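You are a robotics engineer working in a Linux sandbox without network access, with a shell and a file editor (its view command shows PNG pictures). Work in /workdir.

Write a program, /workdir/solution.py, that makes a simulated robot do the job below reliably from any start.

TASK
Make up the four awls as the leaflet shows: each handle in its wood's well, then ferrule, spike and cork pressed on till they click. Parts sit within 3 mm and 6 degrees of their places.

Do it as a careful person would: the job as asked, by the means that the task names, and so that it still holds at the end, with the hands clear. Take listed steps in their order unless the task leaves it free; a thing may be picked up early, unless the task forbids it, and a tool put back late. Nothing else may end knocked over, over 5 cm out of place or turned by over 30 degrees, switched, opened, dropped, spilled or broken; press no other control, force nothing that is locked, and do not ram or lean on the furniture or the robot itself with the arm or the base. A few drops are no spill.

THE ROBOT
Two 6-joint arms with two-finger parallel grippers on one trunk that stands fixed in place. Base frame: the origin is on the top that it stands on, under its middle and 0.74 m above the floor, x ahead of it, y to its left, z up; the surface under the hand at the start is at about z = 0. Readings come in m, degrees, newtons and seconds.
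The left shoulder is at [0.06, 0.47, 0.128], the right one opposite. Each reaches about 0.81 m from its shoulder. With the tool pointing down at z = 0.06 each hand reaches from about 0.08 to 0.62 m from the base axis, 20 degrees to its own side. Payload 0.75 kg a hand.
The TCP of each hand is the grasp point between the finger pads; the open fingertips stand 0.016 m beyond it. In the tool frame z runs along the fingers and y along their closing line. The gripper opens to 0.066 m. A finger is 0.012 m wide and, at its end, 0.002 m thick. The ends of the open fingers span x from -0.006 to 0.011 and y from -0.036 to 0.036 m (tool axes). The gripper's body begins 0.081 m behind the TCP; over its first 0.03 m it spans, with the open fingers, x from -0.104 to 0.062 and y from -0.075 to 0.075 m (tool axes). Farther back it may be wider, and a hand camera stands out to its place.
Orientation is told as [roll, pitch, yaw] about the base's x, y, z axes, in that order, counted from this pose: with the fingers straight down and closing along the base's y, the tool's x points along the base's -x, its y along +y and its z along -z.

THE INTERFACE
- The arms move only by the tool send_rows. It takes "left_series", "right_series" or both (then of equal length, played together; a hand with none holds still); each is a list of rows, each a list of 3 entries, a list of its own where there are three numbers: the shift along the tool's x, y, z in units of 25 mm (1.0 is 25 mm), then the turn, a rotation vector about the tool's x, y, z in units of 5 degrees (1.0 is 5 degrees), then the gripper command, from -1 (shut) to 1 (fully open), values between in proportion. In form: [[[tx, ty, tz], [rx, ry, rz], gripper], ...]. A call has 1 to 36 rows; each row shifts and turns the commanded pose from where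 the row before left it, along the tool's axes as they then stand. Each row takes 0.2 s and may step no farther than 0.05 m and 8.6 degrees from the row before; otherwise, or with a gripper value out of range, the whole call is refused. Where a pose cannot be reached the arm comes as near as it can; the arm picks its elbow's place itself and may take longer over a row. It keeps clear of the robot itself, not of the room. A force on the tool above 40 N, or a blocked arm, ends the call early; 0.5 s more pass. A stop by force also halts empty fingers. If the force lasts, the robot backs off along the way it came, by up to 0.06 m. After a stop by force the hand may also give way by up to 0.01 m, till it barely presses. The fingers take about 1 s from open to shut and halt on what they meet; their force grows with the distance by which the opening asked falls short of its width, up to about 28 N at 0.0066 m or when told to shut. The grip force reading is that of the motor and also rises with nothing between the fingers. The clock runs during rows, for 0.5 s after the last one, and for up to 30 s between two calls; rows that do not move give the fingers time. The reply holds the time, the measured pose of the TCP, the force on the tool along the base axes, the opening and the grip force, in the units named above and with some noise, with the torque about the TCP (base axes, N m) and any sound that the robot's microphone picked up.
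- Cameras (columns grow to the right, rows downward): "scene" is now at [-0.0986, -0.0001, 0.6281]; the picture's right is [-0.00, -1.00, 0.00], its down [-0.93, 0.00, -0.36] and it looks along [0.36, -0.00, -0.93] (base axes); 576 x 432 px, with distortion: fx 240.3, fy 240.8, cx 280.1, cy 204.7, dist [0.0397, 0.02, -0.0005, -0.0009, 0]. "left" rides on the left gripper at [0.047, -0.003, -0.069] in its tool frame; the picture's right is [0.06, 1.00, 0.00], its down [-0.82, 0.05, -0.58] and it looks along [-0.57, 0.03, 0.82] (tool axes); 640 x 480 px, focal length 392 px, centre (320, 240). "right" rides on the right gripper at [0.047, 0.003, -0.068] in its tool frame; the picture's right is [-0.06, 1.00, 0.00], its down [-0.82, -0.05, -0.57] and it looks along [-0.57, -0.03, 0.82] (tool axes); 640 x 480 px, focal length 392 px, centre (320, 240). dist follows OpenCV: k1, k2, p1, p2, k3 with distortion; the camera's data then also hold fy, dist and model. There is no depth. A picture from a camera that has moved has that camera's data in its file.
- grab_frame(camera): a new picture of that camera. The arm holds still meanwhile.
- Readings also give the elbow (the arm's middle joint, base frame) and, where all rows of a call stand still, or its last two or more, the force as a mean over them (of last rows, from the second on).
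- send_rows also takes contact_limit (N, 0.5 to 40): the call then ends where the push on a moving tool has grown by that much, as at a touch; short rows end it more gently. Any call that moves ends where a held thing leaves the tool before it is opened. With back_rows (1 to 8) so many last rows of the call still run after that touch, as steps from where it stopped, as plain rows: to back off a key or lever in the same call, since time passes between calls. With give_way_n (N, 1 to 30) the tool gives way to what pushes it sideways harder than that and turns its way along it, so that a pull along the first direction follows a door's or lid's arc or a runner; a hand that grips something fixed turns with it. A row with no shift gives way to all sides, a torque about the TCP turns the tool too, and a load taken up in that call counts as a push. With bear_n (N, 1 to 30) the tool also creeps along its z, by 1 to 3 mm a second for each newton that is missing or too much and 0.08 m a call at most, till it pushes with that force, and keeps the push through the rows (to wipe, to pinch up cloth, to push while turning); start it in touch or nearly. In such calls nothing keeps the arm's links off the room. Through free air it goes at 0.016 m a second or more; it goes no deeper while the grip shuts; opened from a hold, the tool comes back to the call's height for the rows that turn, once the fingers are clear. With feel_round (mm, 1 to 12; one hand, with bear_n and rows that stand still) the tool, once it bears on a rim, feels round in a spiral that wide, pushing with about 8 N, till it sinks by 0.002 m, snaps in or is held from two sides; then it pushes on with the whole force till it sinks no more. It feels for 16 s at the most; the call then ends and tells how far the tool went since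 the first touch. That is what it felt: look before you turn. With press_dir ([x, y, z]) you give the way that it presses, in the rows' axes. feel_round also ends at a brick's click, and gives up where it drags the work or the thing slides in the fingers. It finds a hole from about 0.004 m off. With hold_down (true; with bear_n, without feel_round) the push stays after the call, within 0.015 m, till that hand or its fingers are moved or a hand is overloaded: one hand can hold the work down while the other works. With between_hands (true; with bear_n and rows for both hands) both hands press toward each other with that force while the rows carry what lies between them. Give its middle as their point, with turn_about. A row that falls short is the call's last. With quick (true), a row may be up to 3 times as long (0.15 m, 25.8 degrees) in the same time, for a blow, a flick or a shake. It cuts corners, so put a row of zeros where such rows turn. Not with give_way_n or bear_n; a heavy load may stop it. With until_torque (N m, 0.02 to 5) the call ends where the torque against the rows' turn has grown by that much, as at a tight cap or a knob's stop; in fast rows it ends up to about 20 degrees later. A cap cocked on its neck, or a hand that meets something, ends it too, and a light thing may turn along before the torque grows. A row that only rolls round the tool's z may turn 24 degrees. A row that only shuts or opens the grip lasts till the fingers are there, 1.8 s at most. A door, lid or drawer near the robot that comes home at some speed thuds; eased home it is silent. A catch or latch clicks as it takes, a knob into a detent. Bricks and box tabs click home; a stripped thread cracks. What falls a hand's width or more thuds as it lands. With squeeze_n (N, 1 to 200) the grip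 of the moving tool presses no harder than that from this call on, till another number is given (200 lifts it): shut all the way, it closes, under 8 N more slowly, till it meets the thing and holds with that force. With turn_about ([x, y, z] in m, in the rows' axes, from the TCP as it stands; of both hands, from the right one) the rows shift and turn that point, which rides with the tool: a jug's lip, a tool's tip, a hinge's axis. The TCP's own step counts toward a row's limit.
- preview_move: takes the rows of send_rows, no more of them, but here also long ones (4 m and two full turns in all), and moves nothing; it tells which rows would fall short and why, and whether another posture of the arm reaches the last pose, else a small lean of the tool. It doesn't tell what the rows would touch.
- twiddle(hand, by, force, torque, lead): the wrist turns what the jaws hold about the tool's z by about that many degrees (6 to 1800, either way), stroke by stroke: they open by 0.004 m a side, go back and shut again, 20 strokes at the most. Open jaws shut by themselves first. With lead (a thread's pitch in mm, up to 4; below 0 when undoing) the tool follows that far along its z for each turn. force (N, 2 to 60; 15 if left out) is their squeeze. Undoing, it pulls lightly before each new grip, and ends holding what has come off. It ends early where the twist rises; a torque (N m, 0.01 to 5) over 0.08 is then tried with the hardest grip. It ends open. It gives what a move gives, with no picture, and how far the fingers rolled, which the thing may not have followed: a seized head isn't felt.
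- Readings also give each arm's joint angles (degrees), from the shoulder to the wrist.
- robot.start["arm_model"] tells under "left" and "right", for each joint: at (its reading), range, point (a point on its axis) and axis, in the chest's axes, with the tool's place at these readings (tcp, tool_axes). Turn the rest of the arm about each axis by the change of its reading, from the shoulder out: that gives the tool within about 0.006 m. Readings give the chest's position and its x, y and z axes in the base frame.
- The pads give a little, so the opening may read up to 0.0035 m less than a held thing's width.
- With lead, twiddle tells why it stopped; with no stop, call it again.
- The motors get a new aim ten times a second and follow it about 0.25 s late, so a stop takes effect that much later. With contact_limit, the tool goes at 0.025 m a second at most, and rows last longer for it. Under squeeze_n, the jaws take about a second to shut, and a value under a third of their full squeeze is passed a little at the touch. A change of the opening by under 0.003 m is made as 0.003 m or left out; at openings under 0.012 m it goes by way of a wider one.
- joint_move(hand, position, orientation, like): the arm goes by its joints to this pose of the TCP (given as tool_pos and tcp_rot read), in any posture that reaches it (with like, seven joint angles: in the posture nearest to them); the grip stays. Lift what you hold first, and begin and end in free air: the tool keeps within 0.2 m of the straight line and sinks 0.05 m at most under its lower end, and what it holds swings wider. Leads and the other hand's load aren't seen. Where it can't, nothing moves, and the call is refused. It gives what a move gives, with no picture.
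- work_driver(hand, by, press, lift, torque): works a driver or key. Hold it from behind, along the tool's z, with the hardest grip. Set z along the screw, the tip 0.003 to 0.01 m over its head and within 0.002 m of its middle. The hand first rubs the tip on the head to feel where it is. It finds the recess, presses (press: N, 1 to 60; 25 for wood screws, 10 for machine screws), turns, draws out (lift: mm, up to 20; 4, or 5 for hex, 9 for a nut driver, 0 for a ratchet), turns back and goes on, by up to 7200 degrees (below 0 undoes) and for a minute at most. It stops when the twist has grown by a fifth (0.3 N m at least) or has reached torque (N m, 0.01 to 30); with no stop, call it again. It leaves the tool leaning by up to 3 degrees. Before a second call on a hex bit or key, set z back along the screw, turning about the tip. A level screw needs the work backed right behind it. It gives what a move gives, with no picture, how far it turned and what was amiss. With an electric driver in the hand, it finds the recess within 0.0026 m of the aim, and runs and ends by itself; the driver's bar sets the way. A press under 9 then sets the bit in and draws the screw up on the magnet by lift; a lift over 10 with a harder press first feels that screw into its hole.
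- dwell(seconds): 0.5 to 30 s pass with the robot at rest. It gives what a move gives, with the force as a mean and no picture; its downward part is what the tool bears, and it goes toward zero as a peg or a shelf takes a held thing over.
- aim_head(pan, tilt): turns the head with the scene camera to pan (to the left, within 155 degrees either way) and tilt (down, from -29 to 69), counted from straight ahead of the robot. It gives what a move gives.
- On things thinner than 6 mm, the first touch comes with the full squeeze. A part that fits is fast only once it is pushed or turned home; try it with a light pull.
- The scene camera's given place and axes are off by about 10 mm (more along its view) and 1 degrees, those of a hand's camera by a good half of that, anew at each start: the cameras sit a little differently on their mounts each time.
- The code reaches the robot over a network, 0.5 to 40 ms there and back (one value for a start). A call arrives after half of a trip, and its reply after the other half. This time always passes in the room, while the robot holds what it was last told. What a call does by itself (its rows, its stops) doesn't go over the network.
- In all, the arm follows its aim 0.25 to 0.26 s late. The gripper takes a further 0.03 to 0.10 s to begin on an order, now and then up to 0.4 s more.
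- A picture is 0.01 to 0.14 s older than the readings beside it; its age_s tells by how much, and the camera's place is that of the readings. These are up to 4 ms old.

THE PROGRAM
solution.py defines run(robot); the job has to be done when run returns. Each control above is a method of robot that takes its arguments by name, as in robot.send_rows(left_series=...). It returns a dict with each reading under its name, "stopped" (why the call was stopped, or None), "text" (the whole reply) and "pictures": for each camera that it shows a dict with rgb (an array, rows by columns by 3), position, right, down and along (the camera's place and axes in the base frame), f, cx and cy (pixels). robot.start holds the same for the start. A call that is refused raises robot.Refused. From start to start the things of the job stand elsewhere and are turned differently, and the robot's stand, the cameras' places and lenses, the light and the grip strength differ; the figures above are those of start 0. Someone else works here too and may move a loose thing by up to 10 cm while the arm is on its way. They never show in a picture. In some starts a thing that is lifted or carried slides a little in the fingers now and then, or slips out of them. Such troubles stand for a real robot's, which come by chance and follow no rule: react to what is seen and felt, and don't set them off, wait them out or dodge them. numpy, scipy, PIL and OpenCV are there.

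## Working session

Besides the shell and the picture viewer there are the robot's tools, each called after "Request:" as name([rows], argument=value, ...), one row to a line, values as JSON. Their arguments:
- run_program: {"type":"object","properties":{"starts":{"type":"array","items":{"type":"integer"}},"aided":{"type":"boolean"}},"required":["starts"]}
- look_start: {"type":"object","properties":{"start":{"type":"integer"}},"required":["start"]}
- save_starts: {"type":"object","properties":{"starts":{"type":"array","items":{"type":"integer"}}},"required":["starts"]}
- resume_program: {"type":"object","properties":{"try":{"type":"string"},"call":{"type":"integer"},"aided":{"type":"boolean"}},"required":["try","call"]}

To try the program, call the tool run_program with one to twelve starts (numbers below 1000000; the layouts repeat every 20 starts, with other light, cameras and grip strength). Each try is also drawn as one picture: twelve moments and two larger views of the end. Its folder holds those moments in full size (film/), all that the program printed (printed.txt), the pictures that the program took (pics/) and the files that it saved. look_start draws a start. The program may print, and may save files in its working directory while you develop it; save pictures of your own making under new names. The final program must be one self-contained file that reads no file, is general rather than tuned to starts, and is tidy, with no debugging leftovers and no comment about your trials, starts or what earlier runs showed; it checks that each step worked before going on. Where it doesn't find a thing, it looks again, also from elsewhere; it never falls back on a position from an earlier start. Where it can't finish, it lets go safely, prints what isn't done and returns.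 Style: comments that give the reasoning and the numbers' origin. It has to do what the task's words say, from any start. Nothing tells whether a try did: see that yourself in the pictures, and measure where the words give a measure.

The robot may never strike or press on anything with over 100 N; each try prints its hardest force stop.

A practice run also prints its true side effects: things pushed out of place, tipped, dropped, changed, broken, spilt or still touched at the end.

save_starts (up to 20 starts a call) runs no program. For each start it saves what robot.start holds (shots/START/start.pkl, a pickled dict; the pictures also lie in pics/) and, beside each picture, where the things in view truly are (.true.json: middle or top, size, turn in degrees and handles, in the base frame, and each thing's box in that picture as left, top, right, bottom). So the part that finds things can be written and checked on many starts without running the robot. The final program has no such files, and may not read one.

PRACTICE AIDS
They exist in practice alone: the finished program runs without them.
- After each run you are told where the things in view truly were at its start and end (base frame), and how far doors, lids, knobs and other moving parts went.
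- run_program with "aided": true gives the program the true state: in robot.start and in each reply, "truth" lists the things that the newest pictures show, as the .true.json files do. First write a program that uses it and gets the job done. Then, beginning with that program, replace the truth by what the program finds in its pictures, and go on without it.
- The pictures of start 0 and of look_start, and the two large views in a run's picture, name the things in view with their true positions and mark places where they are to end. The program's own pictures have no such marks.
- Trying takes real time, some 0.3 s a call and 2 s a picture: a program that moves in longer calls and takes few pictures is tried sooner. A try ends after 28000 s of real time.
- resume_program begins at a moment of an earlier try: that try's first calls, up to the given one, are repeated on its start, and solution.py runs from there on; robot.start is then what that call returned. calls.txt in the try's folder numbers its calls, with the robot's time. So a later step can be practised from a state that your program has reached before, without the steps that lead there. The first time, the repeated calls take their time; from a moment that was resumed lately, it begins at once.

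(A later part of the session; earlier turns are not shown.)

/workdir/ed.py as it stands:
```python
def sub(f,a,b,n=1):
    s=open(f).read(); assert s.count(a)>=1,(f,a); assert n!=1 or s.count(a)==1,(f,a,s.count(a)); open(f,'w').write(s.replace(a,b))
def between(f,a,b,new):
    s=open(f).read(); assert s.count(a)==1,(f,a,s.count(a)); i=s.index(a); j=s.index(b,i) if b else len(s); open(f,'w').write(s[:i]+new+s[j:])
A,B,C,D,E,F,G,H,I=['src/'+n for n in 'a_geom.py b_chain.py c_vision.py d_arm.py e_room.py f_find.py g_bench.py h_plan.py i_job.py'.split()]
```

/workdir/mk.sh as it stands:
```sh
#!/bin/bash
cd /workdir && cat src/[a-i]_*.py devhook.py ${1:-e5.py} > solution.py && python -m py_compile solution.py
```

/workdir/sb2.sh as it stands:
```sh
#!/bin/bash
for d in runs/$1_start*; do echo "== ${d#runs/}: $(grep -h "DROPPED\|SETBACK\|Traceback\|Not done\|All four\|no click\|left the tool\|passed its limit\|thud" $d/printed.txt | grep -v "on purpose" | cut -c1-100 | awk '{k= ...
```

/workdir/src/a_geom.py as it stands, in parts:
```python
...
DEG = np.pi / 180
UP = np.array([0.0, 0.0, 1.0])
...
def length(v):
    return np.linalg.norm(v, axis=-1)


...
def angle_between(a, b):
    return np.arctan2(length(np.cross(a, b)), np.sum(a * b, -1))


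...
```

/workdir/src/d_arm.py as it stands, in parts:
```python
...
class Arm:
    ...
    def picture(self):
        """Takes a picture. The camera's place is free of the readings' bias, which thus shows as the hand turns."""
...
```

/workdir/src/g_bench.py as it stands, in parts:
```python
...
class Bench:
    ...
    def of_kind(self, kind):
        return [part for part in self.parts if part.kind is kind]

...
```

```bash
cd /workdir && cat src/g_bench.py
```

```text
# ---------------------------------------------------------------- what is on the table

def grid(*axes):
    return np.stack(np.meshgrid(*axes, indexing="ij"), -1).reshape(-1, len(axes))


class Bench:
    """What is known of the table, and the looking that keeps it up to date."""

    def __init__(self, robot):
        self.robot, self.calibration, self.parts = robot, Calibration(), []
        self.arms = [Arm(robot, side, self.calibration) for side in ("left", "right")]
        self.rack = self.calibration.rack
        self.leaflet, self.labels = Body(LEAFLET, np.eye(4), self.rack), Body(LABELS, np.eye(4), self.rack)
        self.room, self.leaflet_fits = Room(self.arms, [], self.parts), []
        self.woods = []  # as the wells' labels name them
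        self.last_place = {}  # for each kind, where one was last missed
        self.missed = set()  # the kinds of which one has gone missing, and may have fallen
        # The block and what stands in it, for as long as its place is not known.
        self.block = Part(HOLDER, np.eye(4))
        self.stock = [self.block] + [Part(SPIKES, pose(hole), self.block) for hole in BLOCK_HOLES]

    def of_kind(self, kind):
        return [part for part in self.parts if part.kind is kind]

    def loose(self):
        """The parts that stand or lie on the table."""
        return [part for part in self.parts if part.parent is None and part is not self.block]

    def wanting(self, kind):
        """The awls whose next part is of this kind."""
        return [handle for handle in self.of_kind(HANDLES)
                if handle.seated and sum(part.clicked for part in self.riders(handle)) == STEPS.index(kind) - 1]

    def vacancies(self, kind):
        """A part for each empty place in the rack, the awls and the block that one of this kind can sit in."""
        known = self.of_kind(kind)
        if kind is HANDLES:
            taken = [part.wood for part in known]
            return [Part(kind, self.socket(wood), self.rack, wood) for wood in self.woods if wood not in taken]
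        places = [Part(kind, pose(UP * kind.home), handle) for handle in self.wanting(kind)]
        if kind is SPIKES:
            places += [Part(kind, pose(hole), block) for block in self.of_kind(HOLDER) for hole in BLOCK_HOLES]
        return [place for place in places if all(length(place.middle - part.middle) > 0.015 for part in known)]

    def riders(self, body):
        """The parts that are this body or ride on it."""
        return [part for part in self.parts if part.rides_on(body)]

    def company(self, base):
        """The awl that a part is put on, with all that is on it: the fingers have to come close to those."""
        return self.riders(base) if getattr(base, "kind", None) is HANDLES else []

    def blockers(self, arm):
        return [arm.hand] + self.room.fixtures + self.parts

    def socket(self, wood):
        """The pose, on the rack, of a handle that stands in this wood's well."""
        return pose(WELLS[self.woods.index(wood)] - UP * HANDLES.entry)

    def forget(self, part):
        self.last_place[part.kind] = part.middle
        note('forget', part.kind.name, part.middle / MM)  #D
        if part is self.block:
            self.stock = self.riders(part)
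        self.missed.add(part.kind)
        for rider in self.riders(part):
            self.parts.remove(rider)

    # ---- getting to know the robot and the rack

    def draw_back(self):
        """Straight back toward the shoulders is safe whatever stands ahead."""
        for arm in self.arms:
            arm.slide(arm.chain.shoulder + 0.24 * heading(arm.q[0]) + 0.15 * UP - arm.hand.T[:3, 3], step=0.03)
            arm.get_in_step()

    def prepare(self):
        """Finds the rack and the leaflet, calibrates the arms and reads the labels."""
        for arm in self.arms:
            self.room.park(arm)
        for pan, tilt in ((0, 60), (0, 68), (15, 55), (-15, 55), (0, 45)):
            self.robot.aim_head(pan=pan, tilt=tilt)
            shot = self.robot.grab_frame(camera="scene")["pictures"]["scene"]
            found = find_rack(Picture(shot, Body(None, camera_pose(shot))))
            if found:
                break
        else:
            raise Setback("the rack and the leaflet were not found")
        self.calibration.begin(found[0])
        self.leaflet.T = found[1]
        self.room.fixtures = [self.rack, self.leaflet, Body(WALLS, pose(found[1][:3, 3] * [1, 0, 1]), self.rack)]
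        likeness = sum(self.calibrate(arm) for arm in self.arms)
        orders = sorted((likeness[range(4), order].sum(), order) for order in permutations(range(4)))
        if orders[-1][0] - orders[-2][0] < 0.5:
            raise Setback("the labels could not be read")
        self.woods = [list(WOODS)[k] for k in orders[-1][1]]
        self.calibration.fix_rack()
        note('woods', self.woods, 'rack', self.calibration.x[24:] * [1e3, 1e3, 1e3, 57.3], 'leaflet', self.leaflet.T[:3, 3] / MM)  #D

    def calibrate(self, arm):
        """Finds the fingers in the hand's camera, then views the rack from postures as unlike each other
        as can be. Returns what the labels look like in those views."""
        for azimuth, lean in ((0, 0), (-30, -20), (-60, 0), (20, -20)):
            self.room.travel(arm, pose(arm.chain.shoulder + [0.2, 0, 0.14], attitude(arm.outward * azimuth * DEG, lean * DEG)))
            if arm.find_fingers():
                break
        else:
            raise Setback("the fingers were not found in the hand's picture")
        azimuth, lean, distance, along = grid(np.arange(-110, 31, 14), np.arange(-30, 41, 10),
                                              (0.22, 0.26, 0.3, 0.34), (0, 0.05, 0.1)).T
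        R = attitude(arm.outward * azimuth * DEG, lean * DEG)
        sight = R @ unit(arm.camera.T[:3, 2] - 0.25 * arm.camera.T[:3, 1])  # passes clear of the fingertips
        target = apply(self.rack.T, np.outer(arm.outward * along, [0, 1, 0]) - [0.01, 0, 0])
        T = pose(target - sight * distance[:, None] - R @ arm.camera.T[:3, 3], R)
        q = arm.solve(T)
        usable = (arm.spare(q).min(1) > 3 * DEG) & (T[:, 2, 3] > 0.16) & (sight[:, 2] < -0.5)
        usable[usable] = self.room.clearance(arm, q[usable], arm.WIDEST, landing=True) > 0.05
        novelty, likeness, seen = np.minimum(1, 1.2 - np.abs(lean) / 60), np.zeros((4, 4)), 0
        for _ in range(14):
            k = np.where(usable, novelty - 3 * distance - along, -np.inf).argmax()
            novelty = np.minimum(novelty if seen else 1, length(q - q[k]))
            usable[k] = False
            self.room.travel(arm, T[k])
            picture = arm.picture()
            before = arm.hand.T  #D
            if self.calibration.update(arm, picture, [arm.hand]):
                likeness += read_labels(picture, self.rack, [arm.hand])
                seen += 1
            note('cal', arm.side, seen, azimuth[k], lean[k], distance[k], twist_to(before, arm.hand.T) * TW)  #D
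            if seen == 7:
                return likeness
        raise Setback("the hand's views of the rack did not agree")

    # ---- looking

    def look(self, arm):
        """A picture from where the hand is. The first in a posture that shows the rack corrects the hand's pose."""
        picture = arm.picture()
        if not arm.corrected:
            before = arm.hand.T  #D
            self.calibration.update(arm, picture, self.blockers(arm))
            note('look', arm.side, arm.corrected, twist_to(before, arm.hand.T) * TW)  #D
        return picture

    def refit(self, body, picture, arm, expected, doubt, slack=0.0, reaches=(6, 4, 3, 2, 2), least=25):
        """Fits a body together with the parts that ride on it, if need be after sliding it by up to slack. A poor fit
        leaves it where it was. Returns the share of the outline that was found, or None if too little is in view."""
        kept, blockers = body.T, self.blockers(arm)
        views = [(picture, part) for part in [body] + [part for part in self.parts if part.parent is body]]

        def attempt():
            qualities, covariance = fit(views, [(body, expected, doubt)], blockers, reaches)
            count, found, close = np.sum([q.count * np.array([1, q.share, q.closeness]) for q in qualities], axis=0)
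            return Quality(found / max(count, 1), count, close / max(count, 1)), body.T, covariance

        quality, T, covariance = attempt()
        if slack and quality.share < 0.9 and quality.count >= (least if quality.share < 0.5 else 2 * least):
            body.T = kept
            lead = max((part for _, part in views), key=lambda part: len(picture.outline(part, blockers)[0]))
            found = picture.search(lead, blockers, slack * picture.f / length(lead.middle - picture.eye), blur=2)[1]
            body.world = shifted(body.world, (found - lead.world)[:3, 3])
            again = attempt()
            note('  slid', body.kind.name, quality.share, again[0].share)  #D
            if again[0].closeness > quality.closeness + 0.05:
                quality, T, covariance = again
        good = quality.count >= least and quality.share > 0.5
        body.T, body.covariance = (T, covariance) if good else (kept, np.linalg.inv(doubt))
        return quality.share if quality.count >= least else None

    def notice(self, arm, picture, keen):
        """Brings the loose things up to date with a picture."""
        self.see_leaflet(arm, picture)
        # A block that is out of place is left to be found anew.
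        shown = [block for block in self.of_kind(HOLDER) if (self.see_block(arm, picture, block) or 1) > 0.82]
        # A part that has gone missing is sought in any pose, until all of its kind sit in something again.
        astray = [kind for kind in STEPS
                  if keen and kind in self.missed and sum(bool(part.parent) for part in self.of_kind(kind)) < 4]
        for kind in astray:
            self.see_vacancies(arm, picture, kind)
        known = [arm.hand] + self.room.fixtures + [part for part in self.parts if part.parent or part in shown]
        props = props_among(known) if astray else []
        backdrop = Backdrop(picture, known + [self.labels], self.room.robot_balls(arm), props)
        borne_out = []
        for part in [part for part in self.parts if part not in known]:
            seen, stands_out, _ = backdrop.within(part)
            if seen > 0.5 and stands_out < 0.25 and backdrop.in_range(part.middle, picture.eye):
                self.forget(part)
            elif stands_out > 0.8:
                borne_out.append(part)
        options = [(HOLDER, False, 0)]
        for kind in (HANDLES, CORKS, FERRULES):  # in doubt a handle is taken to stand, lest the hand knock it over
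            if sum(part.seated for part in self.of_kind(kind)) < 4:
                options += [(kind, False, 0)] + keen * [(kind, True, 0 if kind in astray and kind is not HANDLES else 0.25)]
        for part in backdrop.discover(options + (SPIKES in astray) * [(SPIKES, True, 0)], known):
            self.enter(part, borne_out)
            if part.kind is HOLDER:
                self.see_block(arm, picture, self.block)

    def see_leaflet(self, arm, picture):
        """A printed line can pass for its edge, so the middle one of the latest fits counts."""
        doubt = spread([3, 4, 0.01], [0.01, 0.01, 0.5])
        if (self.refit(self.leaflet, picture, arm, self.leaflet.world, doubt, 0, (12, 6, 3, 2), 40) or 0) > 0.5:
            self.leaflet_fits = self.leaflet_fits[-8:] + [self.leaflet.T]
            self.leaflet.T = sorted(self.leaflet_fits, key=lambda T: T[0, 3])[(len(self.leaflet_fits) - 1) // 2]

    def see_vacancies(self, arm, picture, kind):
        """A part that has slipped from the fingers may have dropped into the place that it came from, or was going to."""
        for part in self.vacancies(kind):
            if len(self.of_kind(kind)) < 4 and length(part.middle - picture.eye) < 0.3:
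                share = self.refit(part, picture, arm, part.world, spread([1, 1, 2], 1), 4 * MM, least=40) or 0
                note('vacancy', kind.name, part.middle / MM, share)  #D
                if share > 0.8:
                    part.seated, part.doubts = part.parent is not self.block, 2  # one view to the contrary will undo this
                    self.parts.append(part)

    def enter(self, new, borne_out):
        """Adds a thing that was seen, or takes it for a known one. A nearer view counts for more, and a
        poorer one does not move a part whose place it bears out."""
        if new.kind is HOLDER:  # it looks the same either way round
            self.block.T = new.T @ pose(R=about(Z, np.pi * (self.block.T[:3, 0] @ new.T[:3, 0] < 0)))
            self.parts += self.stock
            self.stock = []
            for part in self.loose():  # a corner of it can pass for a cork
                if BLOCK.solids[0].distance(apply(inverse(new.T), part.middle)) < 4 * MM:
                    self.parts.remove(part)
            note('block', new.middle / MM, azimuth_of(self.block.T[:3, 0]) / DEG, np.r_[new.dbg[0], new.dbg[1], new.dbg[3]])  #D
            return
        for old in self.loose():
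            apart = length(old.middle - new.middle)
            same = old.kind is new.kind and old.wood == new.wood and (old.kind.long or apart < 0.014)
            if same or (apart < 0.014 and new.range > old.range):
                if same and (new.range < old.range + 0.08 or (apart > 0.014 and old not in borne_out)):
                    unlike = new.kind is FERRULES and old.T[:3, 2] @ new.T[:3, 2] < -0.5  # its ends look the same
                    old.T, old.range = new.turned_over() if unlike else new.T, new.range
                return
            if apart < 0.014:
                self.forget(old)
        self.parts.append(new)
        note('new', new.kind.name, new.wood, new.middle / MM, new.slope / DEG, np.r_[new.dbg[0], new.dbg[1], new.dbg[3]])  #D

    def see_block(self, arm, picture, block):
        """The block stands on the table, so any height that the fit gives it is the hand's error in this posture."""
        block.settle(picture.eye, [])
        scale = picture.f * MM / length(block.middle - picture.eye)  # pixels per mm
        reaches = (max(6, 4 * scale), 6, 4, 3, 2, 2)
        return self.refit(block, picture, arm, block.T, spread([3, 3, 1], [0.2, 0.2, 2]), 0.04, reaches, 20)

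    def see_awl(self, arm, picture, handle):
        """A handle stands upright on its flat foot, with about a millimetre of play in its well. Its pose also takes up
        the hand's error, which is larger where the rack has not been seen. The pictures from one posture add up."""
        if handle in arm.sighted:
            doubt = np.linalg.inv(handle.covariance + np.linalg.inv(spread([0.3, 0.3, 0.15], 0.06)))
        else:
            handle.T = self.socket(handle.wood)
            for part in self.riders(handle):
                if part.clicked:
                    part.T = pose(UP * part.kind.home)
            doubt = spread([0.8, 0.8, 0.3], 0.2) if arm.corrected else spread([1.5, 1.5, 1], 0.35)
        arm.sighted.add(handle)
        share = self.refit(handle, picture, arm, handle.world, doubt, 4 * MM, (5, 4, 3, 2, 2), 12)
        if share is None:
            return None
        if share < 0.75:
            share = self.see_wedged(arm, picture, handle, share)
        known, handle.wedged = handle.wedged, share < 0.3 or angle_between(handle.world[:3, 2], UP) > 3 * DEG
        if handle.wedged and not known:
            raise Setback("an awl did not stand upright")
        return share

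    def see_wedged(self, arm, picture, handle, upright_share):
        """Pushed aside at its top, an awl can stick at 5 to 8 degrees between the walls of its well. Tries
        whether that fits far better."""
        kept, socket, pivot = (handle.T, handle.covariance), self.rack.T @ self.socket(handle.wood), 14 * MM * UP
        guesses = [socket @ pose(pivot + 1.3 * MM * UP, turn(tilt * heading(azimuth))) @ pose(-pivot)
                   for tilt, azimuth in np.radians(grid((4, 7), np.arange(0, 360, 24)))]
        reach = 2.5 * MM * picture.f / length(handle.middle - picture.eye)
        handle.world = picture.search(handle, self.blockers(arm), reach, guesses, blur=2)[1]
        share = self.refit(handle, picture, arm, shifted(socket, 1.3 * MM * UP), spread(1, 5, pivot=pivot), least=40) or 0
        note('wedged?', upright_share, share, handle.T[:3, 3] / MM, handle.T[:2, 2] / DEG)  #D
        if share > max(0.6, upright_share + 0.12):
            return share
        handle.T, handle.covariance = kept
        return upright_share

    def see_base(self, arm, picture, base):
        return self.see_block(arm, picture, base) if base.kind is HOLDER else self.see_awl(arm, picture, base)

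    def see(self, arm, part, far):
        """Looks at a part that the hand is coming for, and from afar also at what is around it."""
        picture = self.look(arm)
        if far and part.parent is None:
            part.T = picture.search(part, self.blockers(arm), 6 * MM * picture.f / length(part.middle - picture.eye))[1]
        if far:
            self.notice(arm, picture, keen=True)
        if part not in self.parts:
            raise Setback(f"the {part.kind.name} was gone")
        if part.parent is None:
            share, part.range = part.fit_on_table(picture, self.blockers(arm)).share, 0.2
        elif part.kind is HANDLES:
            share = self.see_awl(arm, picture, part)
        else:
            base = self.see_base(arm, picture, part.parent)
            share = self.refit(part, picture, arm, part.world, spread([0.4, 0.4, 0.3], 0.7), 4 * MM)
            note('base', base, 'part', share, (part.T[:3, 3]) / MM, part.T[:2, 2] / DEG)  #D
            if not far and share is not None:  # it was there a moment ago
                share = max(share, base or 0)
        note('see', part.kind.name, share)  #D
        part.doubts = part.doubts + 1 if share is not None and share < 0.5 else 0
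        # A part that sits in something hardly gets away, so it takes more views to give it up.
        if part.doubts > (2 if part.parent else 0):
            self.forget(part)
        if part.doubts:
            raise Setback(f"the {part.kind.name} was not seen")

    def see_held(self, arm, picture):
        """Fits the part between the fingers. It can only shift between the pads and turn about their closing line.
        Each fit starts from the hold, lest errors add up; a part that has left it is sought further down and turned."""
        part, axes = arm.held, arm.hand.T[:3, :3]
        pad, part.T = apply(arm.hand.T, PAD), part.hold
        held = part.world
        doubt = spread([0.7, 0.4, 0.9], [0.6, 0.7, 0.6], axes, pad - held[:3, 3])
        share = self.refit(part, picture, arm, held, doubt, 2.5 * MM, (7 if part.kind is SPIKES else 4, 4, 3, 2, 2))
        if share is not None and (share < 0.7 or length(part.world[:3, 3] - held[:3, 3]) > 2.5 * MM):
            first, part.T = part.T, part.hold
            # A spike tilted toward the camera looks just like one that has slid along itself, so its tilt is taken on trust.
            swing, down = (0.8 * DEG, -held[:3, 2]) if part.kind is SPIKES else (4 * DEG, -UP)
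            guesses = [pose(pad + down * sunk * MM, turn(axes[:, 1] * swing * k)) @ pose(-pad) @ held
                       for sunk in range(-3, 13, 3) for k in range(-4, 5)]
            part.world = picture.search(part, self.blockers(arm), 12, guesses, blur=2)[1]
            slides = np.array([np.r_[5 * MM * down, 0, 0, 0], swing * np.r_[np.cross(axes[:, 1], held[:3, 3] - pad), axes[:, 1]]])
            again = self.refit(part, picture, arm, held, np.linalg.inv(np.linalg.inv(doubt) + slides.T @ slides)) or 0
            note('held searched', share, again)  #D
            share, part.T = (again, part.T) if again > (share - 0.05 if share >= 0.7 else share + 0.1) else (share, first)
            if share > 0.8:
                part.hold = part.T
        note('held', share, twist_to(held, part.world) * TW)  #D
        return share

    def search(self, enough, near=None, most=45):
        """Takes one view after another, each showing most of what has been seen least, until enough()."""
        if enough():
            return True
        cells = grid(np.arange(-0.06, 0.63, 0.015), np.arange(-0.48, 0.61, 0.015), [0.008])  # at a small part's middle
        weights = np.exp(-(length(cells - self.rack.T[:3, 3]) / 0.45) ** 2)
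        if near is not None:
            weights = 0.05 * weights + np.exp(-(length((cells - near)[:, :2]) / 0.12) ** 2)
        views = [view for arm in self.arms for view in self.views(arm, cells)]
        shows = np.array([seen for _, _, seen in views], float)
        for count in range(most):
            effort = np.array([np.abs(arm.solve(T) - arm.q).max() for arm, T, _ in views])
            k = (shows @ weights / (2.5 + effort)).argmax()
            arm, T, seen = views[k]
            weights[seen] *= 0.04
            shows[k] = 0
            arm.set_opening(arm.WIDEST, wait=False)
            self.room.travel(arm, T)
            self.notice(arm, self.look(arm), keen=near is not None or count >= 10)
            if enough():
                return True
        return False

    def views(self, arm, cells):
        """Poses from which a hand can look down on the table, and the cells that each shows."""
        radius, bearing, swing, lean = grid((0.2, 0.3, 0.4, 0.5), np.arange(-72, 20, 15), np.arange(-120, 121, 40), (-25, 0)).T
        bearing = arm.outward * bearing * DEG
        places = arm.chain.shoulder * [1, 1, 0] + radius[:, None] * heading(bearing) + 0.22 * UP
        T = pose(places, attitude(bearing + swing * DEG, lean * DEG))
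        T = T[arm.spare(arm.solve(T)).min(1) > 0]
        T = T[self.room.clearance(arm, arm.solve(T), arm.WIDEST, landing=True) > 0.04]
        fingers, bases = finger_shape(0.05), self.room.robot_balls(arm, False)
        for hand in T:
            camera = hand @ arm.camera.T
            local = apply(inverse(camera), cells)
            seen = (np.abs(local[:, :2]) < local[:, 2:] * [0.72, 0.52]).all(1) & Backdrop.in_range(cells, camera[:3, 3])
            seen &= (length(cells[:, None] - bases[:, :3]) > bases[:, 3]).all(1)
            # Against a wall of its own colour a cork does not show: the table has to be what lies behind it.
            behind = camera[:3, 3] + (cells + 0.015 * UP - camera[:3, 3]) * camera[2, 3] / (camera[2, 3] - 0.023)
            for body, points in product([Body(fingers, hand)] + self.room.solids, (cells, behind)):
                seen[seen] = ~body.hides(camera[:3, 3], points[seen])
            yield arm, hand, seen
```

```bash
cd /workdir && cat > /tmp/e.py <<'EOF'
from ed import *
sub(G, '''            if len(self.of_kind(kind)) < 4 and length(part.middle - picture.eye) < 0.3:
''', '''            sight = picture.eye - part.middle  # from straight above, an empty hole looks like a part
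            if len(self.of_kind(kind)) < 4 and length(sight) < 0.3 and angle_between(sight, UP) > 15 * DEG:
''')
EOF
./py /tmp/e.py && ./mk.sh && cat e5.py && grep -n "def angle_between" -A4 src/a_geom.py
```

```text
def run(robot):
    dev_run(robot, lambda job: job.run())
77:def angle_between(a, b):
78-    return np.arctan2(length(np.cross(a, b)), np.sum(a * b, -1))
79-
80-
81-def rotation_onto(a, b):
```

Request:
run_program(starts=[120,121,122,123,124,125,126,127,128,129,130,131], aided=false)

```text
start 120: the program ran to its end; ended at 1449 s after 796 calls; force stops 0; side effects: none; picture: runs/048_start120/film.png
truly, at the start (base frame, m): blackwood handle middle [0.153, 0.104, 0.04], turned 146.0 degrees; boxwood handle middle [0.339, 0.286, 0.04], turned 69.0 degrees; padauk handle middle [0.1, 0.201, 0.04], turned -155.0 degrees; purpleheart handle middle [0.224, 0.299, 0.04], turned 80.0 degrees; brass ferrule middle [0.456, 0.331, 0.007], turned -29.0 degrees; steel spike middle [0.394, -0.154, 0.052], turned 87.0 degrees; cork guard middle [0.25, -0.162, 0.008], turned -45.0 degrees; brass ferrule middle [0.187, 0.167, 0.007], turned -120.0 degrees; steel spike middle [0.392, -0.194, 0.052], turned 87.0 degrees; cork guard middle [0.386, -0.344, 0.008], turned 2.0 degrees; brass ferrule middle [0.223, 0.214, 0.007], turned -41.0 degrees; steel spike middle [0.391, -0.234, 0.052], turned 87.0 degrees; cork guard middle [0.088, -0.09, 0.008], turned -7.0 degrees; brass ferrule middle [0.253, -0.239, 0.007], turned 32.0 degrees; steel spike middle [0.389, -0.274, 0.052], turned 87.0 degrees; cork guard middle [0.187, 0.014, 0.008], turned 167.0 degrees
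truly, at the end (base frame, m): blackwood handle middle [0.318, 0.136, 0.05], turned -142.0 degrees; boxwood handle middle [0.318, 0.073, 0.05], turned 49.0 degrees; padauk handle middle [0.318, 0.008, 0.05], turned -85.0 degrees; purpleheart handle middle [0.318, -0.056, 0.05], turned 64.0 degrees; brass ferrule middle [0.318, 0.136, 0.083], turned 173.0 degrees; steel spike middle [0.318, -0.056, 0.112], turned 91.0 degrees; cork guard middle [0.318, 0.073, 0.153], turned -60.0 degrees; brass ferrule middle [0.318, 0.073, 0.083], turned -110.0 degrees; steel spike middle [0.318, 0.008, 0.112], turned 61.0 degrees; cork guard middle [0.318, 0.008, 0.153], turned -79.0 degrees; brass ferrule middle [0.318, 0.008, 0.083], turned -27.0 degrees; cork guard middle [0.318, -0.056, 0.153], turned -38.0 degrees; brass ferrule middle [0.318, -0.056, 0.083], turned 36.0 degrees; cork guard middle [0.318, 0.136, 0.153], turned 40.0 degrees; star knob middle [0.28, -0.57, 0.012], turned 90.0 degrees; padauk segment middle [0.275, -0.675, 0.011], turned -93.0 degrees

start 121: the program ran to its end; ended at 1406 s after 782 calls; force stops 0; side effects: none; picture: runs/048_start121/film.png
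truly, at the start (base frame, m): blackwood handle middle [0.303, 0.178, 0.04], turned 8.0 degrees; boxwood handle middle [0.272, 0.427, 0.04], turned 12.0 degrees; padauk handle middle [0.345, 0.424, 0.04], turned -37.0 degrees; purpleheart handle middle [0.249, 0.162, 0.04], turned -71.0 degrees; brass ferrule middle [0.198, 0.368, 0.007], turned 109.0 degrees; steel spike middle [0.504, -0.147, 0.052], turned 105.0 degrees; cork guard middle [0.179, -0.186, 0.008], turned 81.0 degrees; brass ferrule middle [0.21, 0.243, 0.007], turned -88.0 degrees; steel spike middle [0.515, -0.186, 0.052], turned 105.0 degrees; cork guard middle [0.233, -0.265, 0.008], turned -30.0 degrees; brass ferrule middle [0.407, 0.339, 0.007], turned -90.0 degrees; steel spike middle [0.525, -0.224, 0.052], turned 105.0 degrees; cork guard middle [0.35, -0.106, 0.008], turned -110.0 degrees; brass ferrule middle [0.177, 0.284, 0.007], turned -147.0 degrees; steel spike middle [0.536, -0.263, 0.052], turned 105.0 degrees; cork guard middle [0.274, -0.109, 0.008], turned -7.0 degrees
truly, at the end (base frame, m): blackwood handle middle [0.368, 0.186, 0.05], turned 12.0 degrees; boxwood handle middle [0.368, 0.122, 0.05], turned -20.0 degrees; padauk handle middle [0.368, 0.058, 0.05], turned -85.0 degrees; purpleheart handle middle [0.368, -0.006, 0.05], turned -67.0 degrees; brass ferrule middle [0.368, 0.122, 0.083], turned 100.0 degrees; cork guard middle [0.368, 0.122, 0.153], turned -159.0 degrees; brass ferrule middle [0.368, 0.186, 0.083], turned -79.0 degrees; cork guard middle [0.368, 0.186, 0.153], turned -111.0 degrees; brass ferrule middle [0.368, -0.006, 0.083], turned -95.0 degrees; cork guard middle [0.368, -0.006, 0.153], turned -54.0 degrees; brass ferrule middle [0.368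, 0.058, 0.083], turned -143.0 degrees; steel spike middle [0.368, 0.186, 0.112], turned 98.0 degrees; cork guard middle [0.368, 0.058, 0.153], turned -90.0 degrees; star knob middle [0.33, -0.52, 0.012], turned 90.0 degrees; maple segment middle [0.25, -0.625, 0.011], turned -88.0 degrees; padauk segment middle [0.325, -0.625, 0.011], turned -93.0 degrees

start 122: the program ran to its end; ended at 1581 s after 881 calls; force stops 0; side effects: none; picture: runs/048_start122/film.png
truly, at the start (base frame, m): blackwood handle middle [0.162, 0.32, 0.04], turned -168.0 degrees; boxwood handle middle [0.313, 0.064, 0.04], turned -12.0 degrees; padauk handle middle [0.095, 0.012, 0.04], turned -90.0 degrees; purpleheart handle middle [0.002, 0.2, 0.04], turned -27.0 degrees; brass ferrule middle [0.282, -0.105, 0.007], turned -31.0 degrees; steel spike middle [0.311, -0.225, 0.052], turned 91.0 degrees; cork guard middle [0.32, 0.008, 0.008], turned 112.0 degrees; brass ferrule middle [0.271, 0.216, 0.007], turned -88.0 degrees; steel spike middle [0.312, -0.265, 0.052], turned 91.0 degrees; cork guard middle [0.218, -0.412, 0.008], turned 157.0 degrees; brass ferrule middle [0.09, -0.072, 0.007], turned 120.0 degrees; steel spike middle [0.312, -0.305, 0.052], turned 91.0 degrees; cork guard middle [0.302, -0.167, 0.008], turned -133.0 degrees; brass ferrule middle [0.176, 0.173, 0.007], turned -180.0 degrees; steel spike middle [0.313, -0.345, 0.052], turned 91.0 degrees; cork guard middle [0.238, -0.191, 0.008], turned 171.0 degrees
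truly, at the end (base frame, m): blackwood handle middle [0.218, 0.086, 0.05], turned -178.0 degrees; boxwood handle middle [0.218, 0.022, 0.05], turned -6.0 degrees; padauk handle middle [0.218, -0.042, 0.05], turned -66.0 degrees; purpleheart handle middle [0.218, -0.106, 0.05], turned 21.0 degrees; brass ferrule middle [0.218, -0.106, 0.083], turned -136.0 degrees; steel spike middle [0.218, -0.042, 0.112], turned 69.0 degrees; cork guard middle [0.218, 0.086, 0.153], turned 29.0 degrees; brass ferrule middle [0.218, 0.086, 0.083], turned -100.0 degrees; steel spike middle [0.218, -0.106, 0.112], turned 95.0 degrees; cork guard middle [0.218, -0.106, 0.153], turned -43.0 degrees; brass ferrule middle [0.218, -0.042, 0.083], turned 74.0 degrees; steel spike middle [0.218, 0.022, 0.112], turned 100.0 degrees; cork guard middle [0.218, -0.042, 0.153], turned -27.0 degrees; brass ferrule middle [0.218, 0.022, 0.083], turned 175.0 degrees; steel spike middle [0.218, 0.086, 0.112], turned 139.0 degrees; cork guard middle [0.218, 0.022, 0.153], turned -32.0 degrees

start 123: the program ran to its end; ended at 1436 s after 814 calls; force stops 0; side effects: awl spike is still touched; picture: runs/048_start123/film.png
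truly, at the start (base frame, m): blackwood handle middle [0.253, 0.304, 0.04], turned -85.0 degrees; boxwood handle middle [0.362, 0.345, 0.04], turned 106.0 degrees; padauk handle middle [0.276, 0.431, 0.04], turned 152.0 degrees; purpleheart handle middle [0.335, 0.027, 0.04], turned -20.0 degrees; brass ferrule middle [0.337, 0.184, 0.007], turned -117.0 degrees; steel spike middle [0.375, -0.125, 0.052], turned 77.0 degrees; cork guard middle [0.238, -0.122, 0.008], turned -145.0 degrees; brass ferrule middle [0.333, 0.425, 0.007], turned 161.0 degrees; steel spike middle [0.366, -0.164, 0.052], turned 77.0 degrees; cork guard middle [0.129, 0.092, 0.008], turned -71.0 degrees; brass ferrule middle [0.147, -0.017, 0.007], turned 58.0 degrees; steel spike middle [0.357, -0.203, 0.052], turned 77.0 degrees; cork guard middle [0.371, -0.066, 0.008], turned -143.0 degrees; brass ferrule middle [0.028, 0.229, 0.007], turned 56.0 degrees; steel spike middle [0.348, -0.242, 0.052], turned 77.0 degrees; cork guard middle [0.179, -0.277, 0.008], turned -81.0 degrees
truly, at the end (base frame, m): blackwood handle middle [0.268, 0.186, 0.05], turned -88.0 degrees; boxwood handle middle [0.268, 0.122, 0.05], turned 90.0 degrees; padauk handle middle [0.268, 0.058, 0.05], turned 106.0 degrees; purpleheart handle middle [0.268, -0.006, 0.05], turned -32.0 degrees; brass ferrule middle [0.268, 0.058, 0.083], turned -15.0 degrees; steel spike middle [0.268, 0.186, 0.112], turned 59.0 degrees; cork guard middle [0.238, -0.122, 0.008], turned -145.0 degrees; brass ferrule middle [0.268, 0.122, 0.083], turned 108.0 degrees; steel spike middle [0.269, -0.006, 0.148], turned -36.0 degrees; cork guard middle [0.129, 0.092, 0.008], turned -71.0 degrees; brass ferrule middle [0.268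, -0.006, 0.083], turned -21.0 degrees; steel spike middle [0.268, 0.058, 0.112], turned 89.0 degrees; cork guard middle [0.371, -0.066, 0.008], turned -143.0 degrees; brass ferrule middle [0.268, 0.186, 0.083], turned -62.0 degrees; steel spike middle [0.268, 0.122, 0.112], turned 103.0 degrees; cork guard middle [0.179, -0.277, 0.008], turned -81.0 degrees

start 124: the program ran to its end; ended at 1504 s after 822 calls; force stops 0; side effects: none; picture: runs/048_start124/film.png
truly, at the start (base frame, m): blackwood handle middle [0.371, 0.37, 0.04], turned 41.0 degrees; boxwood handle middle [0.172, 0.138, 0.04], turned 85.0 degrees; padauk handle middle [0.015, 0.144, 0.04], turned -132.0 degrees; purpleheart handle middle [0.295, 0.307, 0.04], turned 160.0 degrees; brass ferrule middle [0.377, 0.074, 0.007], turned 132.0 degrees; steel spike middle [0.227, -0.166, 0.052], turned 83.0 degrees; cork guard middle [0.039, -0.21, 0.008], turned -43.0 degrees; brass ferrule middle [0.178, -0.029, 0.007], turned -111.0 degrees; steel spike middle [0.222, -0.205, 0.052], turned 83.0 degrees; cork guard middle [0.282, -0.123, 0.008], turned 177.0 degrees; brass ferrule middle [0.311, 0.367, 0.007], turned -20.0 degrees; steel spike middle [0.217, -0.245, 0.052], turned 83.0 degrees; cork guard middle [0.383, 0.121, 0.008], turned 107.0 degrees; brass ferrule middle [0.135, 0.286, 0.007], turned 88.0 degrees; steel spike middle [0.212, -0.285, 0.052], turned 83.0 degrees; cork guard middle [0.349, -0.043, 0.008], turned 133.0 degrees
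truly, at the end (base frame, m): blackwood handle middle [0.268, 0.186, 0.05], turned -10.0 degrees; boxwood handle middle [0.268, 0.122, 0.05], turned 92.0 degrees; padauk handle middle [0.268, 0.058, 0.05], turned -117.0 degrees; purpleheart handle middle [0.268, -0.006, 0.05], turned 128.0 degrees; brass ferrule middle [0.268, 0.058, 0.083], turned 162.0 degrees; steel spike middle [0.268, 0.186, 0.112], turned 112.0 degrees; cork guard middle [0.268, 0.058, 0.153], turned -50.0 degrees; brass ferrule middle [0.268, -0.006, 0.083], turned 150.0 degrees; steel spike middle [0.268, -0.006, 0.112], turned 82.0 degrees; cork guard middle [0.268, -0.006, 0.153], turned -90.0 degrees; brass ferrule middle [0.268, 0.122, 0.083], turned -60.0 degrees; steel spike middle [0.268, 0.058, 0.112], turned 90.0 degrees; cork guard middle [0.268, 0.186, 0.153], turned 18.0 degrees; brass ferrule middle [0.268, 0.186, 0.083], turned 170.0 degrees; steel spike middle [0.268, 0.122, 0.112], turned 48.0 degrees; cork guard middle [0.268, 0.122, 0.153], turned 28.0 degrees

start 125: the program ran to its end; ended at 1541 s after 838 calls; force stops 0; side effects: none; picture: runs/048_start125/film.png
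truly, at the start (base frame, m): blackwood handle middle [0.187, 0.273, 0.04], turned -124.0 degrees; boxwood handle middle [0.231, 0.01, 0.04], turned -136.0 degrees; padauk handle middle [0.446, 0.432, 0.04], turned 145.0 degrees; purpleheart handle middle [0.393, 0.293, 0.04], turned -149.0 degrees; brass ferrule middle [0.464, 0.246, 0.007], turned 140.0 degrees; steel spike middle [0.417, -0.28, 0.052], turned 93.0 degrees; cork guard middle [0.11, -0.152, 0.008], turned -109.0 degrees; brass ferrule middle [0.363, 0.225, 0.007], turned -56.0 degrees; steel spike middle [0.419, -0.32, 0.052], turned 93.0 degrees; cork guard middle [0.482, -0.086, 0.008], turned -27.0 degrees; brass ferrule middle [0.278, 0.127, 0.007], turned -18.0 degrees; steel spike middle [0.421, -0.36, 0.052], turned 93.0 degrees; cork guard middle [0.316, -0.2, 0.008], turned 135.0 degrees; brass ferrule middle [0.438, 0.03, 0.007], turned 92.0 degrees; steel spike middle [0.422, -0.4, 0.052], turned 93.0 degrees; cork guard middle [0.263, -0.257, 0.008], turned 74.0 degrees
truly, at the end (base frame, m): blackwood handle middle [0.368, 0.086, 0.05], turned -114.0 degrees; boxwood handle middle [0.368, 0.022, 0.05], turned -125.0 degrees; padauk handle middle [0.368, -0.042, 0.05], turned 89.0 degrees; purpleheart handle middle [0.368, -0.106, 0.05], turned 155.0 degrees; brass ferrule middle [0.368, -0.042, 0.083], turned 115.0 degrees; steel spike middle [0.368, -0.106, 0.112], turned 111.0 degrees; cork guard middle [0.368, -0.042, 0.153], turned -172.0 degrees; brass ferrule middle [0.368, 0.086, 0.083], turned -60.0 degrees; steel spike middle [0.368, -0.042, 0.112], turned 50.0 degrees; cork guard middle [0.368, 0.086, 0.153], turned 3.0 degrees; brass ferrule middle [0.368, -0.106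, 0.083], turned -82.0 degrees; steel spike middle [0.368, 0.022, 0.112], turned 102.0 degrees; cork guard middle [0.368, 0.022, 0.153], turned -67.0 degrees; brass ferrule middle [0.368, 0.022, 0.083], turned 61.0 degrees; steel spike middle [0.368, 0.086, 0.112], turned 111.0 degrees; cork guard middle [0.368, -0.106, 0.153], turned -89.0 degrees

start 126: the program ran to its end; ended at 1714 s after 927 calls; force stops 0; side effects: none; picture: runs/048_start126/film.png
truly, at the start (base frame, m): blackwood handle middle [0.443, 0.298, 0.04], turned 68.0 degrees; boxwood handle middle [0.36, -0.116, 0.04], turned 103.0 degrees; padauk handle middle [0.085, 0.029, 0.04], turned 83.0 degrees; purpleheart handle middle [0.164, 0.342, 0.04], turned 113.0 degrees; brass ferrule middle [0.182, 0.234, 0.007], turned 158.0 degrees; steel spike middle [0.211, -0.251, 0.052], turned 69.0 degrees; brass ferrule middle [0.118, 0.193, 0.007], turned -156.0 degrees; steel spike middle [0.197, -0.288, 0.052], turned 69.0 degrees; cork guard middle [0.174, -0.091, 0.008], turned -62.0 degrees; brass ferrule middle [0.181, 0.167, 0.007], turned 115.0 degrees; steel spike middle [0.183, -0.326, 0.052], turned 69.0 degrees; cork guard middle [0.141, -0.136, 0.008], turned -108.0 degrees; brass ferrule middle [0.351, 0.117, 0.007], turned 46.0 degrees; steel spike middle [0.169, -0.363, 0.052], turned 69.0 degrees; cork guard middle [0.349, -0.174, 0.008], turned -73.0 degrees; leaflet middle [0.509, -0.021, 0.133], turned -92.0 degrees
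truly, at the end (base frame, m): blackwood handle middle [0.268, 0.086, 0.05], turned 36.0 degrees; boxwood handle middle [0.268, 0.022, 0.05], turned 125.0 degrees; padauk handle middle [0.268, -0.042, 0.05], turned 117.0 degrees; purpleheart handle middle [0.268, -0.106, 0.05], turned -123.0 degrees; brass ferrule middle [0.268, 0.086, 0.083], turned 164.0 degrees; steel spike middle [0.268, 0.086, 0.112], turned -149.0 degrees; cork guard middle [0.268, 0.086, 0.153], turned 32.0 degrees; brass ferrule middle [0.268, -0.106, 0.083], turned -98.0 degrees; steel spike middle [0.268, 0.022, 0.112], turned 75.0 degrees; cork guard middle [0.268, 0.022, 0.153], turned -68.0 degrees; brass ferrule middle [0.268, 0.022, 0.083], turned 121.0 degrees; cork guard middle [0.268, -0.106, 0.153], turned -40.0 degrees; brass ferrule middle [0.268, -0.042, 0.083], turned 127.0 degrees; cork guard middle [0.268, -0.042, 0.153], turned -36.0 degrees; star knob middle [0.23, -0.62, 0.012], turned 90.0 degrees; drilled spike block middle [0.189, -0.308, 0.014], turned -111.0 degrees

start 127: the program ran to its end; ended at 1466 s after 813 calls; force stops 0; side effects: none; picture: runs/048_start127/film.png
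truly, at the start (base frame, m): blackwood handle middle [0.106, 0.21, 0.04], turned 97.0 degrees; boxwood handle middle [0.232, 0.41, 0.04], turned -36.0 degrees; padauk handle middle [0.358, 0.32, 0.04], turned -109.0 degrees; purpleheart handle middle [0.258, 0.346, 0.04], turned 37.0 degrees; brass ferrule middle [0.182, 0.078, 0.007], turned -108.0 degrees; steel spike middle [0.371, -0.07, 0.052], turned 65.0 degrees; cork guard middle [0.325, -0.313, 0.008], turned 98.0 degrees; brass ferrule middle [0.053, 0.21, 0.007], turned 64.0 degrees; steel spike middle [0.354, -0.106, 0.052], turned 65.0 degrees; cork guard middle [0.282, -0.25, 0.008], turned 30.0 degrees; brass ferrule middle [0.049, 0.064, 0.007], turned 168.0 degrees; steel spike middle [0.337, -0.142, 0.052], turned 65.0 degrees; cork guard middle [0.332, -0.001, 0.008], turned -39.0 degrees; brass ferrule middle [0.391, 0.17, 0.007], turned 4.0 degrees; steel spike middle [0.32, -0.179, 0.052], turned 65.0 degrees; cork guard middle [0.35, -0.242, 0.008], turned -141.0 degrees
truly, at the end (base frame, m): blackwood handle middle [0.268, 0.236, 0.05], turned -151.0 degrees; boxwood handle middle [0.268, 0.172, 0.05], turned -72.0 degrees; padauk handle middle [0.268, 0.108, 0.05], turned -141.0 degrees; purpleheart handle middle [0.268, 0.044, 0.05], turned 6.0 degrees; brass ferrule middle [0.268, 0.236, 0.083], turned 10.0 degrees; steel spike middle [0.268, 0.236, 0.112], turned 74.0 degrees; cork guard middle [0.268, 0.044, 0.153], turned -55.0 degrees; brass ferrule middle [0.268, 0.172, 0.083], turned 5.0 degrees; steel spike middle [0.268, 0.172, 0.112], turned 106.0 degrees; cork guard middle [0.268, 0.172, 0.153], turned -71.0 degrees; brass ferrule middle [0.268, 0.044, 0.083], turned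 -150.0 degrees; steel spike middle [0.268, 0.044, 0.112], turned 88.0 degrees; cork guard middle [0.268, 0.236, 0.153], turned 45.0 degrees; brass ferrule middle [0.268, 0.108, 0.083], turned -40.0 degrees; steel spike middle [0.268, 0.108, 0.112], turned 80.0 degrees; cork guard middle [0.268, 0.108, 0.153], turned -83.0 degrees

start 128: the program ran to its end; ended at 1507 s after 842 calls; force stops 0; side effects: none; picture: runs/048_start128/film.png
truly, at the start (base frame, m): blackwood handle middle [0.212, 0.452, 0.04], turned -88.0 degrees; boxwood handle middle [0.216, 0.185, 0.04], turned 17.0 degrees; padauk handle middle [0.365, 0.143, 0.04], turned 136.0 degrees; purpleheart handle middle [0.311, 0.299, 0.04], turned -81.0 degrees; brass ferrule middle [0.395, 0.067, 0.007], turned 81.0 degrees; steel spike middle [0.384, -0.151, 0.052], turned 110.0 degrees; cork guard middle [0.433, 0.194, 0.008], turned -150.0 degrees; brass ferrule middle [0.051, 0.201, 0.007], turned 23.0 degrees; steel spike middle [0.398, -0.189, 0.052], turned 110.0 degrees; cork guard middle [0.317, -0.094, 0.008], turned 123.0 degrees; brass ferrule middle [0.122, 0.061, 0.007], turned 142.0 degrees; steel spike middle [0.411, -0.226, 0.052], turned 110.0 degrees; cork guard middle [0.19, -0.363, 0.008], turned -10.0 degrees; brass ferrule middle [0.234, 0.132, 0.007], turned -63.0 degrees; steel spike middle [0.424, -0.264, 0.052], turned 110.0 degrees; cork guard middle [0.438, 0.049, 0.008], turned 57.0 degrees
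truly, at the end (base frame, m): blackwood handle middle [0.318, 0.186, 0.05], turned -134.0 degrees; boxwood handle middle [0.318, 0.122, 0.05], turned 22.0 degrees; padauk handle middle [0.318, 0.058, 0.05], turned 131.0 degrees; purpleheart handle middle [0.318, -0.006, 0.05], turned -108.0 degrees; brass ferrule middle [0.318, -0.006, 0.083], turned -168.0 degrees; steel spike middle [0.318, 0.186, 0.112], turned 155.0 degrees; cork guard middle [0.318, 0.186, 0.153], turned 38.0 degrees; brass ferrule middle [0.318, 0.122, 0.083], turned 33.0 degrees; cork guard middle [0.318, -0.006, 0.153], turned -47.0 degrees; brass ferrule middle [0.318, 0.186, 0.083], turned 126.0 degrees; cork guard middle [0.318, 0.058, 0.153], turned -90.0 degrees; brass ferrule middle [0.318, 0.058, 0.083], turned -107.0 degrees; steel spike middle [0.318, 0.122, 0.112], turned 111.0 degrees; cork guard middle [0.318, 0.122, 0.153], turned 28.0 degrees; star knob middle [0.28, -0.52, 0.012], turned 90.0 degrees; padauk segment middle [0.275, -0.625, 0.011], turned -93.0 degrees

start 129: the program ran to its end; ended at 1559 s after 845 calls; force stops 0; side effects: none; picture: runs/048_start129/film.png
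truly, at the start (base frame, m): blackwood handle middle [0.402, 0.29, 0.04], turned -149.0 degrees; boxwood handle middle [0.153, 0.329, 0.04], turned -172.0 degrees; padauk handle middle [0.244, 0.329, 0.04], turned -123.0 degrees; purpleheart handle middle [0.46, 0.075, 0.04], turned -101.0 degrees; brass ferrule middle [0.46, 0.393, 0.007], turned 6.0 degrees; steel spike middle [0.458, -0.167, 0.052], turned 63.0 degrees; cork guard middle [0.124, -0.199, 0.008], turned 99.0 degrees; brass ferrule middle [0.152, 0.07, 0.007], turned -75.0 degrees; steel spike middle [0.44, -0.203, 0.052], turned 63.0 degrees; cork guard middle [0.559, -0.313, 0.008], turned -30.0 degrees; brass ferrule middle [0.18, 0.114, 0.007], turned 125.0 degrees; steel spike middle [0.422, -0.239, 0.052], turned 63.0 degrees; cork guard middle [0.225, -0.096, 0.008], turned 14.0 degrees; brass ferrule middle [0.436, 0.236, 0.007], turned 69.0 degrees; steel spike middle [0.404, -0.274, 0.052], turned 63.0 degrees; cork guard middle [0.493, -0.009, 0.008], turned 118.0 degrees
truly, at the end (base frame, m): blackwood handle middle [0.368, 0.186, 0.05], turned -160.0 degrees; boxwood handle middle [0.368, 0.122, 0.05], turned -172.0 degrees; padauk handle middle [0.368, 0.058, 0.05], turned -134.0 degrees; purpleheart handle middle [0.368, -0.006, 0.05], turned -118.0 degrees; brass ferrule middle [0.368, 0.058, 0.083], turned -41.0 degrees; steel spike middle [0.368, 0.186, 0.112], turned 155.0 degrees; cork guard middle [0.368, 0.186, 0.153], turned 49.0 degrees; brass ferrule middle [0.368, -0.006, 0.083], turned 2.0 degrees; steel spike middle [0.368, -0.006, 0.112], turned 92.0 degrees; cork guard middle [0.368, -0.006, 0.153], turned -66.0 degrees; brass ferrule middle [0.368, 0.186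, 0.083], turned 170.0 degrees; steel spike middle [0.368, 0.058, 0.112], turned 81.0 degrees; cork guard middle [0.368, 0.058, 0.153], turned -153.0 degrees; brass ferrule middle [0.368, 0.122, 0.083], turned 12.0 degrees; steel spike middle [0.368, 0.122, 0.112], turned 54.0 degrees; cork guard middle [0.368, 0.122, 0.153], turned -149.0 degrees

start 130: the program ran to its end; ended at 1692 s after 906 calls; force stops 0; side effects: none; picture: runs/048_start130/film.png
truly, at the start (base frame, m): blackwood handle middle [0.211, 0.146, 0.04], turned -34.0 degrees; boxwood handle middle [0.349, 0.279, 0.04], turned 2.0 degrees; padauk handle middle [0.212, 0.236, 0.04], turned -86.0 degrees; purpleheart handle middle [0.19, 0.412, 0.04], turned 92.0 degrees; brass ferrule middle [0.381, 0.052, 0.007], turned -94.0 degrees; steel spike middle [0.235, -0.174, 0.052], turned 108.0 degrees; cork guard middle [0.259, -0.041, 0.008], turned -180.0 degrees; brass ferrule middle [0.401, 0.175, 0.007], turned -52.0 degrees; steel spike middle [0.247, -0.212, 0.052], turned 108.0 degrees; cork guard middle [0.42, -0.106, 0.008], turned 21.0 degrees; brass ferrule middle [0.458, 0.382, 0.007], turned 103.0 degrees; steel spike middle [0.259, -0.251, 0.052], turned 108.0 degrees; cork guard middle [0.207, 0.076, 0.008], turned 114.0 degrees; brass ferrule middle [0.367, -0.169, 0.007], turned -86.0 degrees; steel spike middle [0.271, -0.289, 0.052], turned 108.0 degrees; cork guard middle [0.34, -0.34, 0.008], turned -162.0 degrees
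truly, at the end (base frame, m): blackwood handle middle [0.318, 0.186, 0.05], turned -18.0 degrees; boxwood handle middle [0.318, 0.122, 0.05], turned -14.0 degrees; padauk handle middle [0.318, 0.058, 0.05], turned -87.0 degrees; purpleheart handle middle [0.318, -0.006, 0.05], turned -62.0 degrees; brass ferrule middle [0.318, 0.058, 0.083], turned 29.0 degrees; steel spike middle [0.318, 0.186, 0.112], turned 171.0 degrees; cork guard middle [0.318, 0.058, 0.153], turned 28.0 degrees; brass ferrule middle [0.318, 0.186, 0.083], turned 44.0 degrees; cork guard middle [0.318, -0.006, 0.153], turned -91.0 degrees; brass ferrule middle [0.318, 0.122, 0.083], turned 63.0 degrees; cork guard middle [0.318, 0.186, 0.153], turned 38.0 degrees; brass ferrule middle [0.318, -0.006, 0.083], turned -73.0 degrees; steel spike middle [0.318, 0.122, 0.112], turned 101.0 degrees; cork guard middle [0.318, 0.122, 0.153], turned -70.0 degrees; star knob middle [0.28, -0.52, 0.012], turned 90.0 degrees; padauk segment middle [0.275, -0.625, 0.011], turned -93.0 degrees

start 131: the program ran to its end; ended at 1493 s after 824 calls; force stops 0; side effects: none; picture: runs/048_start131/film.png
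truly, at the start (base frame, m): blackwood handle middle [0.282, 0.265, 0.04], turned 5.0 degrees; boxwood handle middle [0.442, 0.331, 0.04], turned 98.0 degrees; padauk handle middle [0.189, 0.314, 0.04], turned 84.0 degrees; purpleheart handle middle [0.473, 0.15, 0.04], turned 1.0 degrees; brass ferrule middle [0.277, 0.132, 0.007], turned -159.0 degrees; steel spike middle [0.439, -0.165, 0.052], turned 75.0 degrees; cork guard middle [0.19, 0.069, 0.008], turned -79.0 degrees; brass ferrule middle [0.281, 0.06, 0.007], turned -95.0 degrees; steel spike middle [0.429, -0.204, 0.052], turned 75.0 degrees; cork guard middle [0.351, -0.332, 0.008], turned 118.0 degrees; brass ferrule middle [0.266, 0.441, 0.007], turned 170.0 degrees; steel spike middle [0.418, -0.243, 0.052], turned 75.0 degrees; cork guard middle [0.418, -0.095, 0.008], turned 71.0 degrees; brass ferrule middle [0.44, 0.053, 0.007], turned 105.0 degrees; steel spike middle [0.408, -0.282, 0.052], turned 75.0 degrees; cork guard middle [0.246, -0.021, 0.008], turned 107.0 degrees
truly, at the end (base frame, m): blackwood handle middle [0.368, 0.186, 0.05], turned 7.0 degrees; boxwood handle middle [0.368, 0.122, 0.05], turned 71.0 degrees; padauk handle middle [0.368, 0.058, 0.05], turned 80.0 degrees; purpleheart handle middle [0.368, -0.006, 0.05], turned -25.0 degrees; brass ferrule middle [0.368, 0.058, 0.083], turned 177.0 degrees; steel spike middle [0.368, 0.186, 0.112], turned 160.0 degrees; cork guard middle [0.368, -0.006, 0.153], turned -60.0 degrees; brass ferrule middle [0.368, 0.186, 0.083], turned -119.0 degrees; steel spike middle [0.368, -0.006, 0.112], turned 109.0 degrees; cork guard middle [0.368, 0.058, 0.153], turned -161.0 degrees; brass ferrule middle [0.368, 0.122, 0.083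], turned 127.0 degrees; steel spike middle [0.368, 0.058, 0.112], turned 106.0 degrees; cork guard middle [0.368, 0.186, 0.153], turned 45.0 degrees; brass ferrule middle [0.368, -0.006, 0.083], turned 164.0 degrees; steel spike middle [0.368, 0.122, 0.112], turned 67.0 degrees; cork guard middle [0.368, 0.122, 0.153], turned -163.0 degrees
```

```bash
cd /workdir && ./sb2.sh 048 | cut -c1-900; tail -5 runs/048_start123/printed.txt | cut -c1-300; cat lg.sh
```

```text
== 048_start120: [613] the cork was not seen; OK
== 048_start121: [291] the ferrule was not seen; OK
== 048_start122: OK
== 048_start123: [596] the spike did not come to rest in its place; [603] an awl did not stand upright; [669] the spike did not come to rest in its place; [713] the fingers missed the spike; [719] the spike was not seen; (x3) [794] the spike did not come to rest in its place; (x2) Traceback (most recent call last):; (x2)
== 048_start124: [245] the ferrule was not seen; OK
== 048_start125: [302] the ferrule was not seen; OK
== 048_start126: OK
== 048_start127: OK
== 048_start128: OK
== 048_start129: OK
== 048_start130: OK
== 048_start131: OK
    if DEV['setbacks'] > DEV.get('most', 8): raise Abort('too many setbacks')
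                                             ^^^^^^^^^^^^^^^^^^^^^^^^^^^^^^^^
<run_path>.Abort: too many setbacks
spent 1297 of 1386 s, cpu 73, calls 814, t 1436
                                                                                                                                                                                                                                                                                                            
#!/bin/bash
awk -F'[][]' "\$2>=$2 && \$2<=$3" runs/$1/printed.txt | grep -v "${4:- slid \|look \|approach}" | cut -c1-140
```

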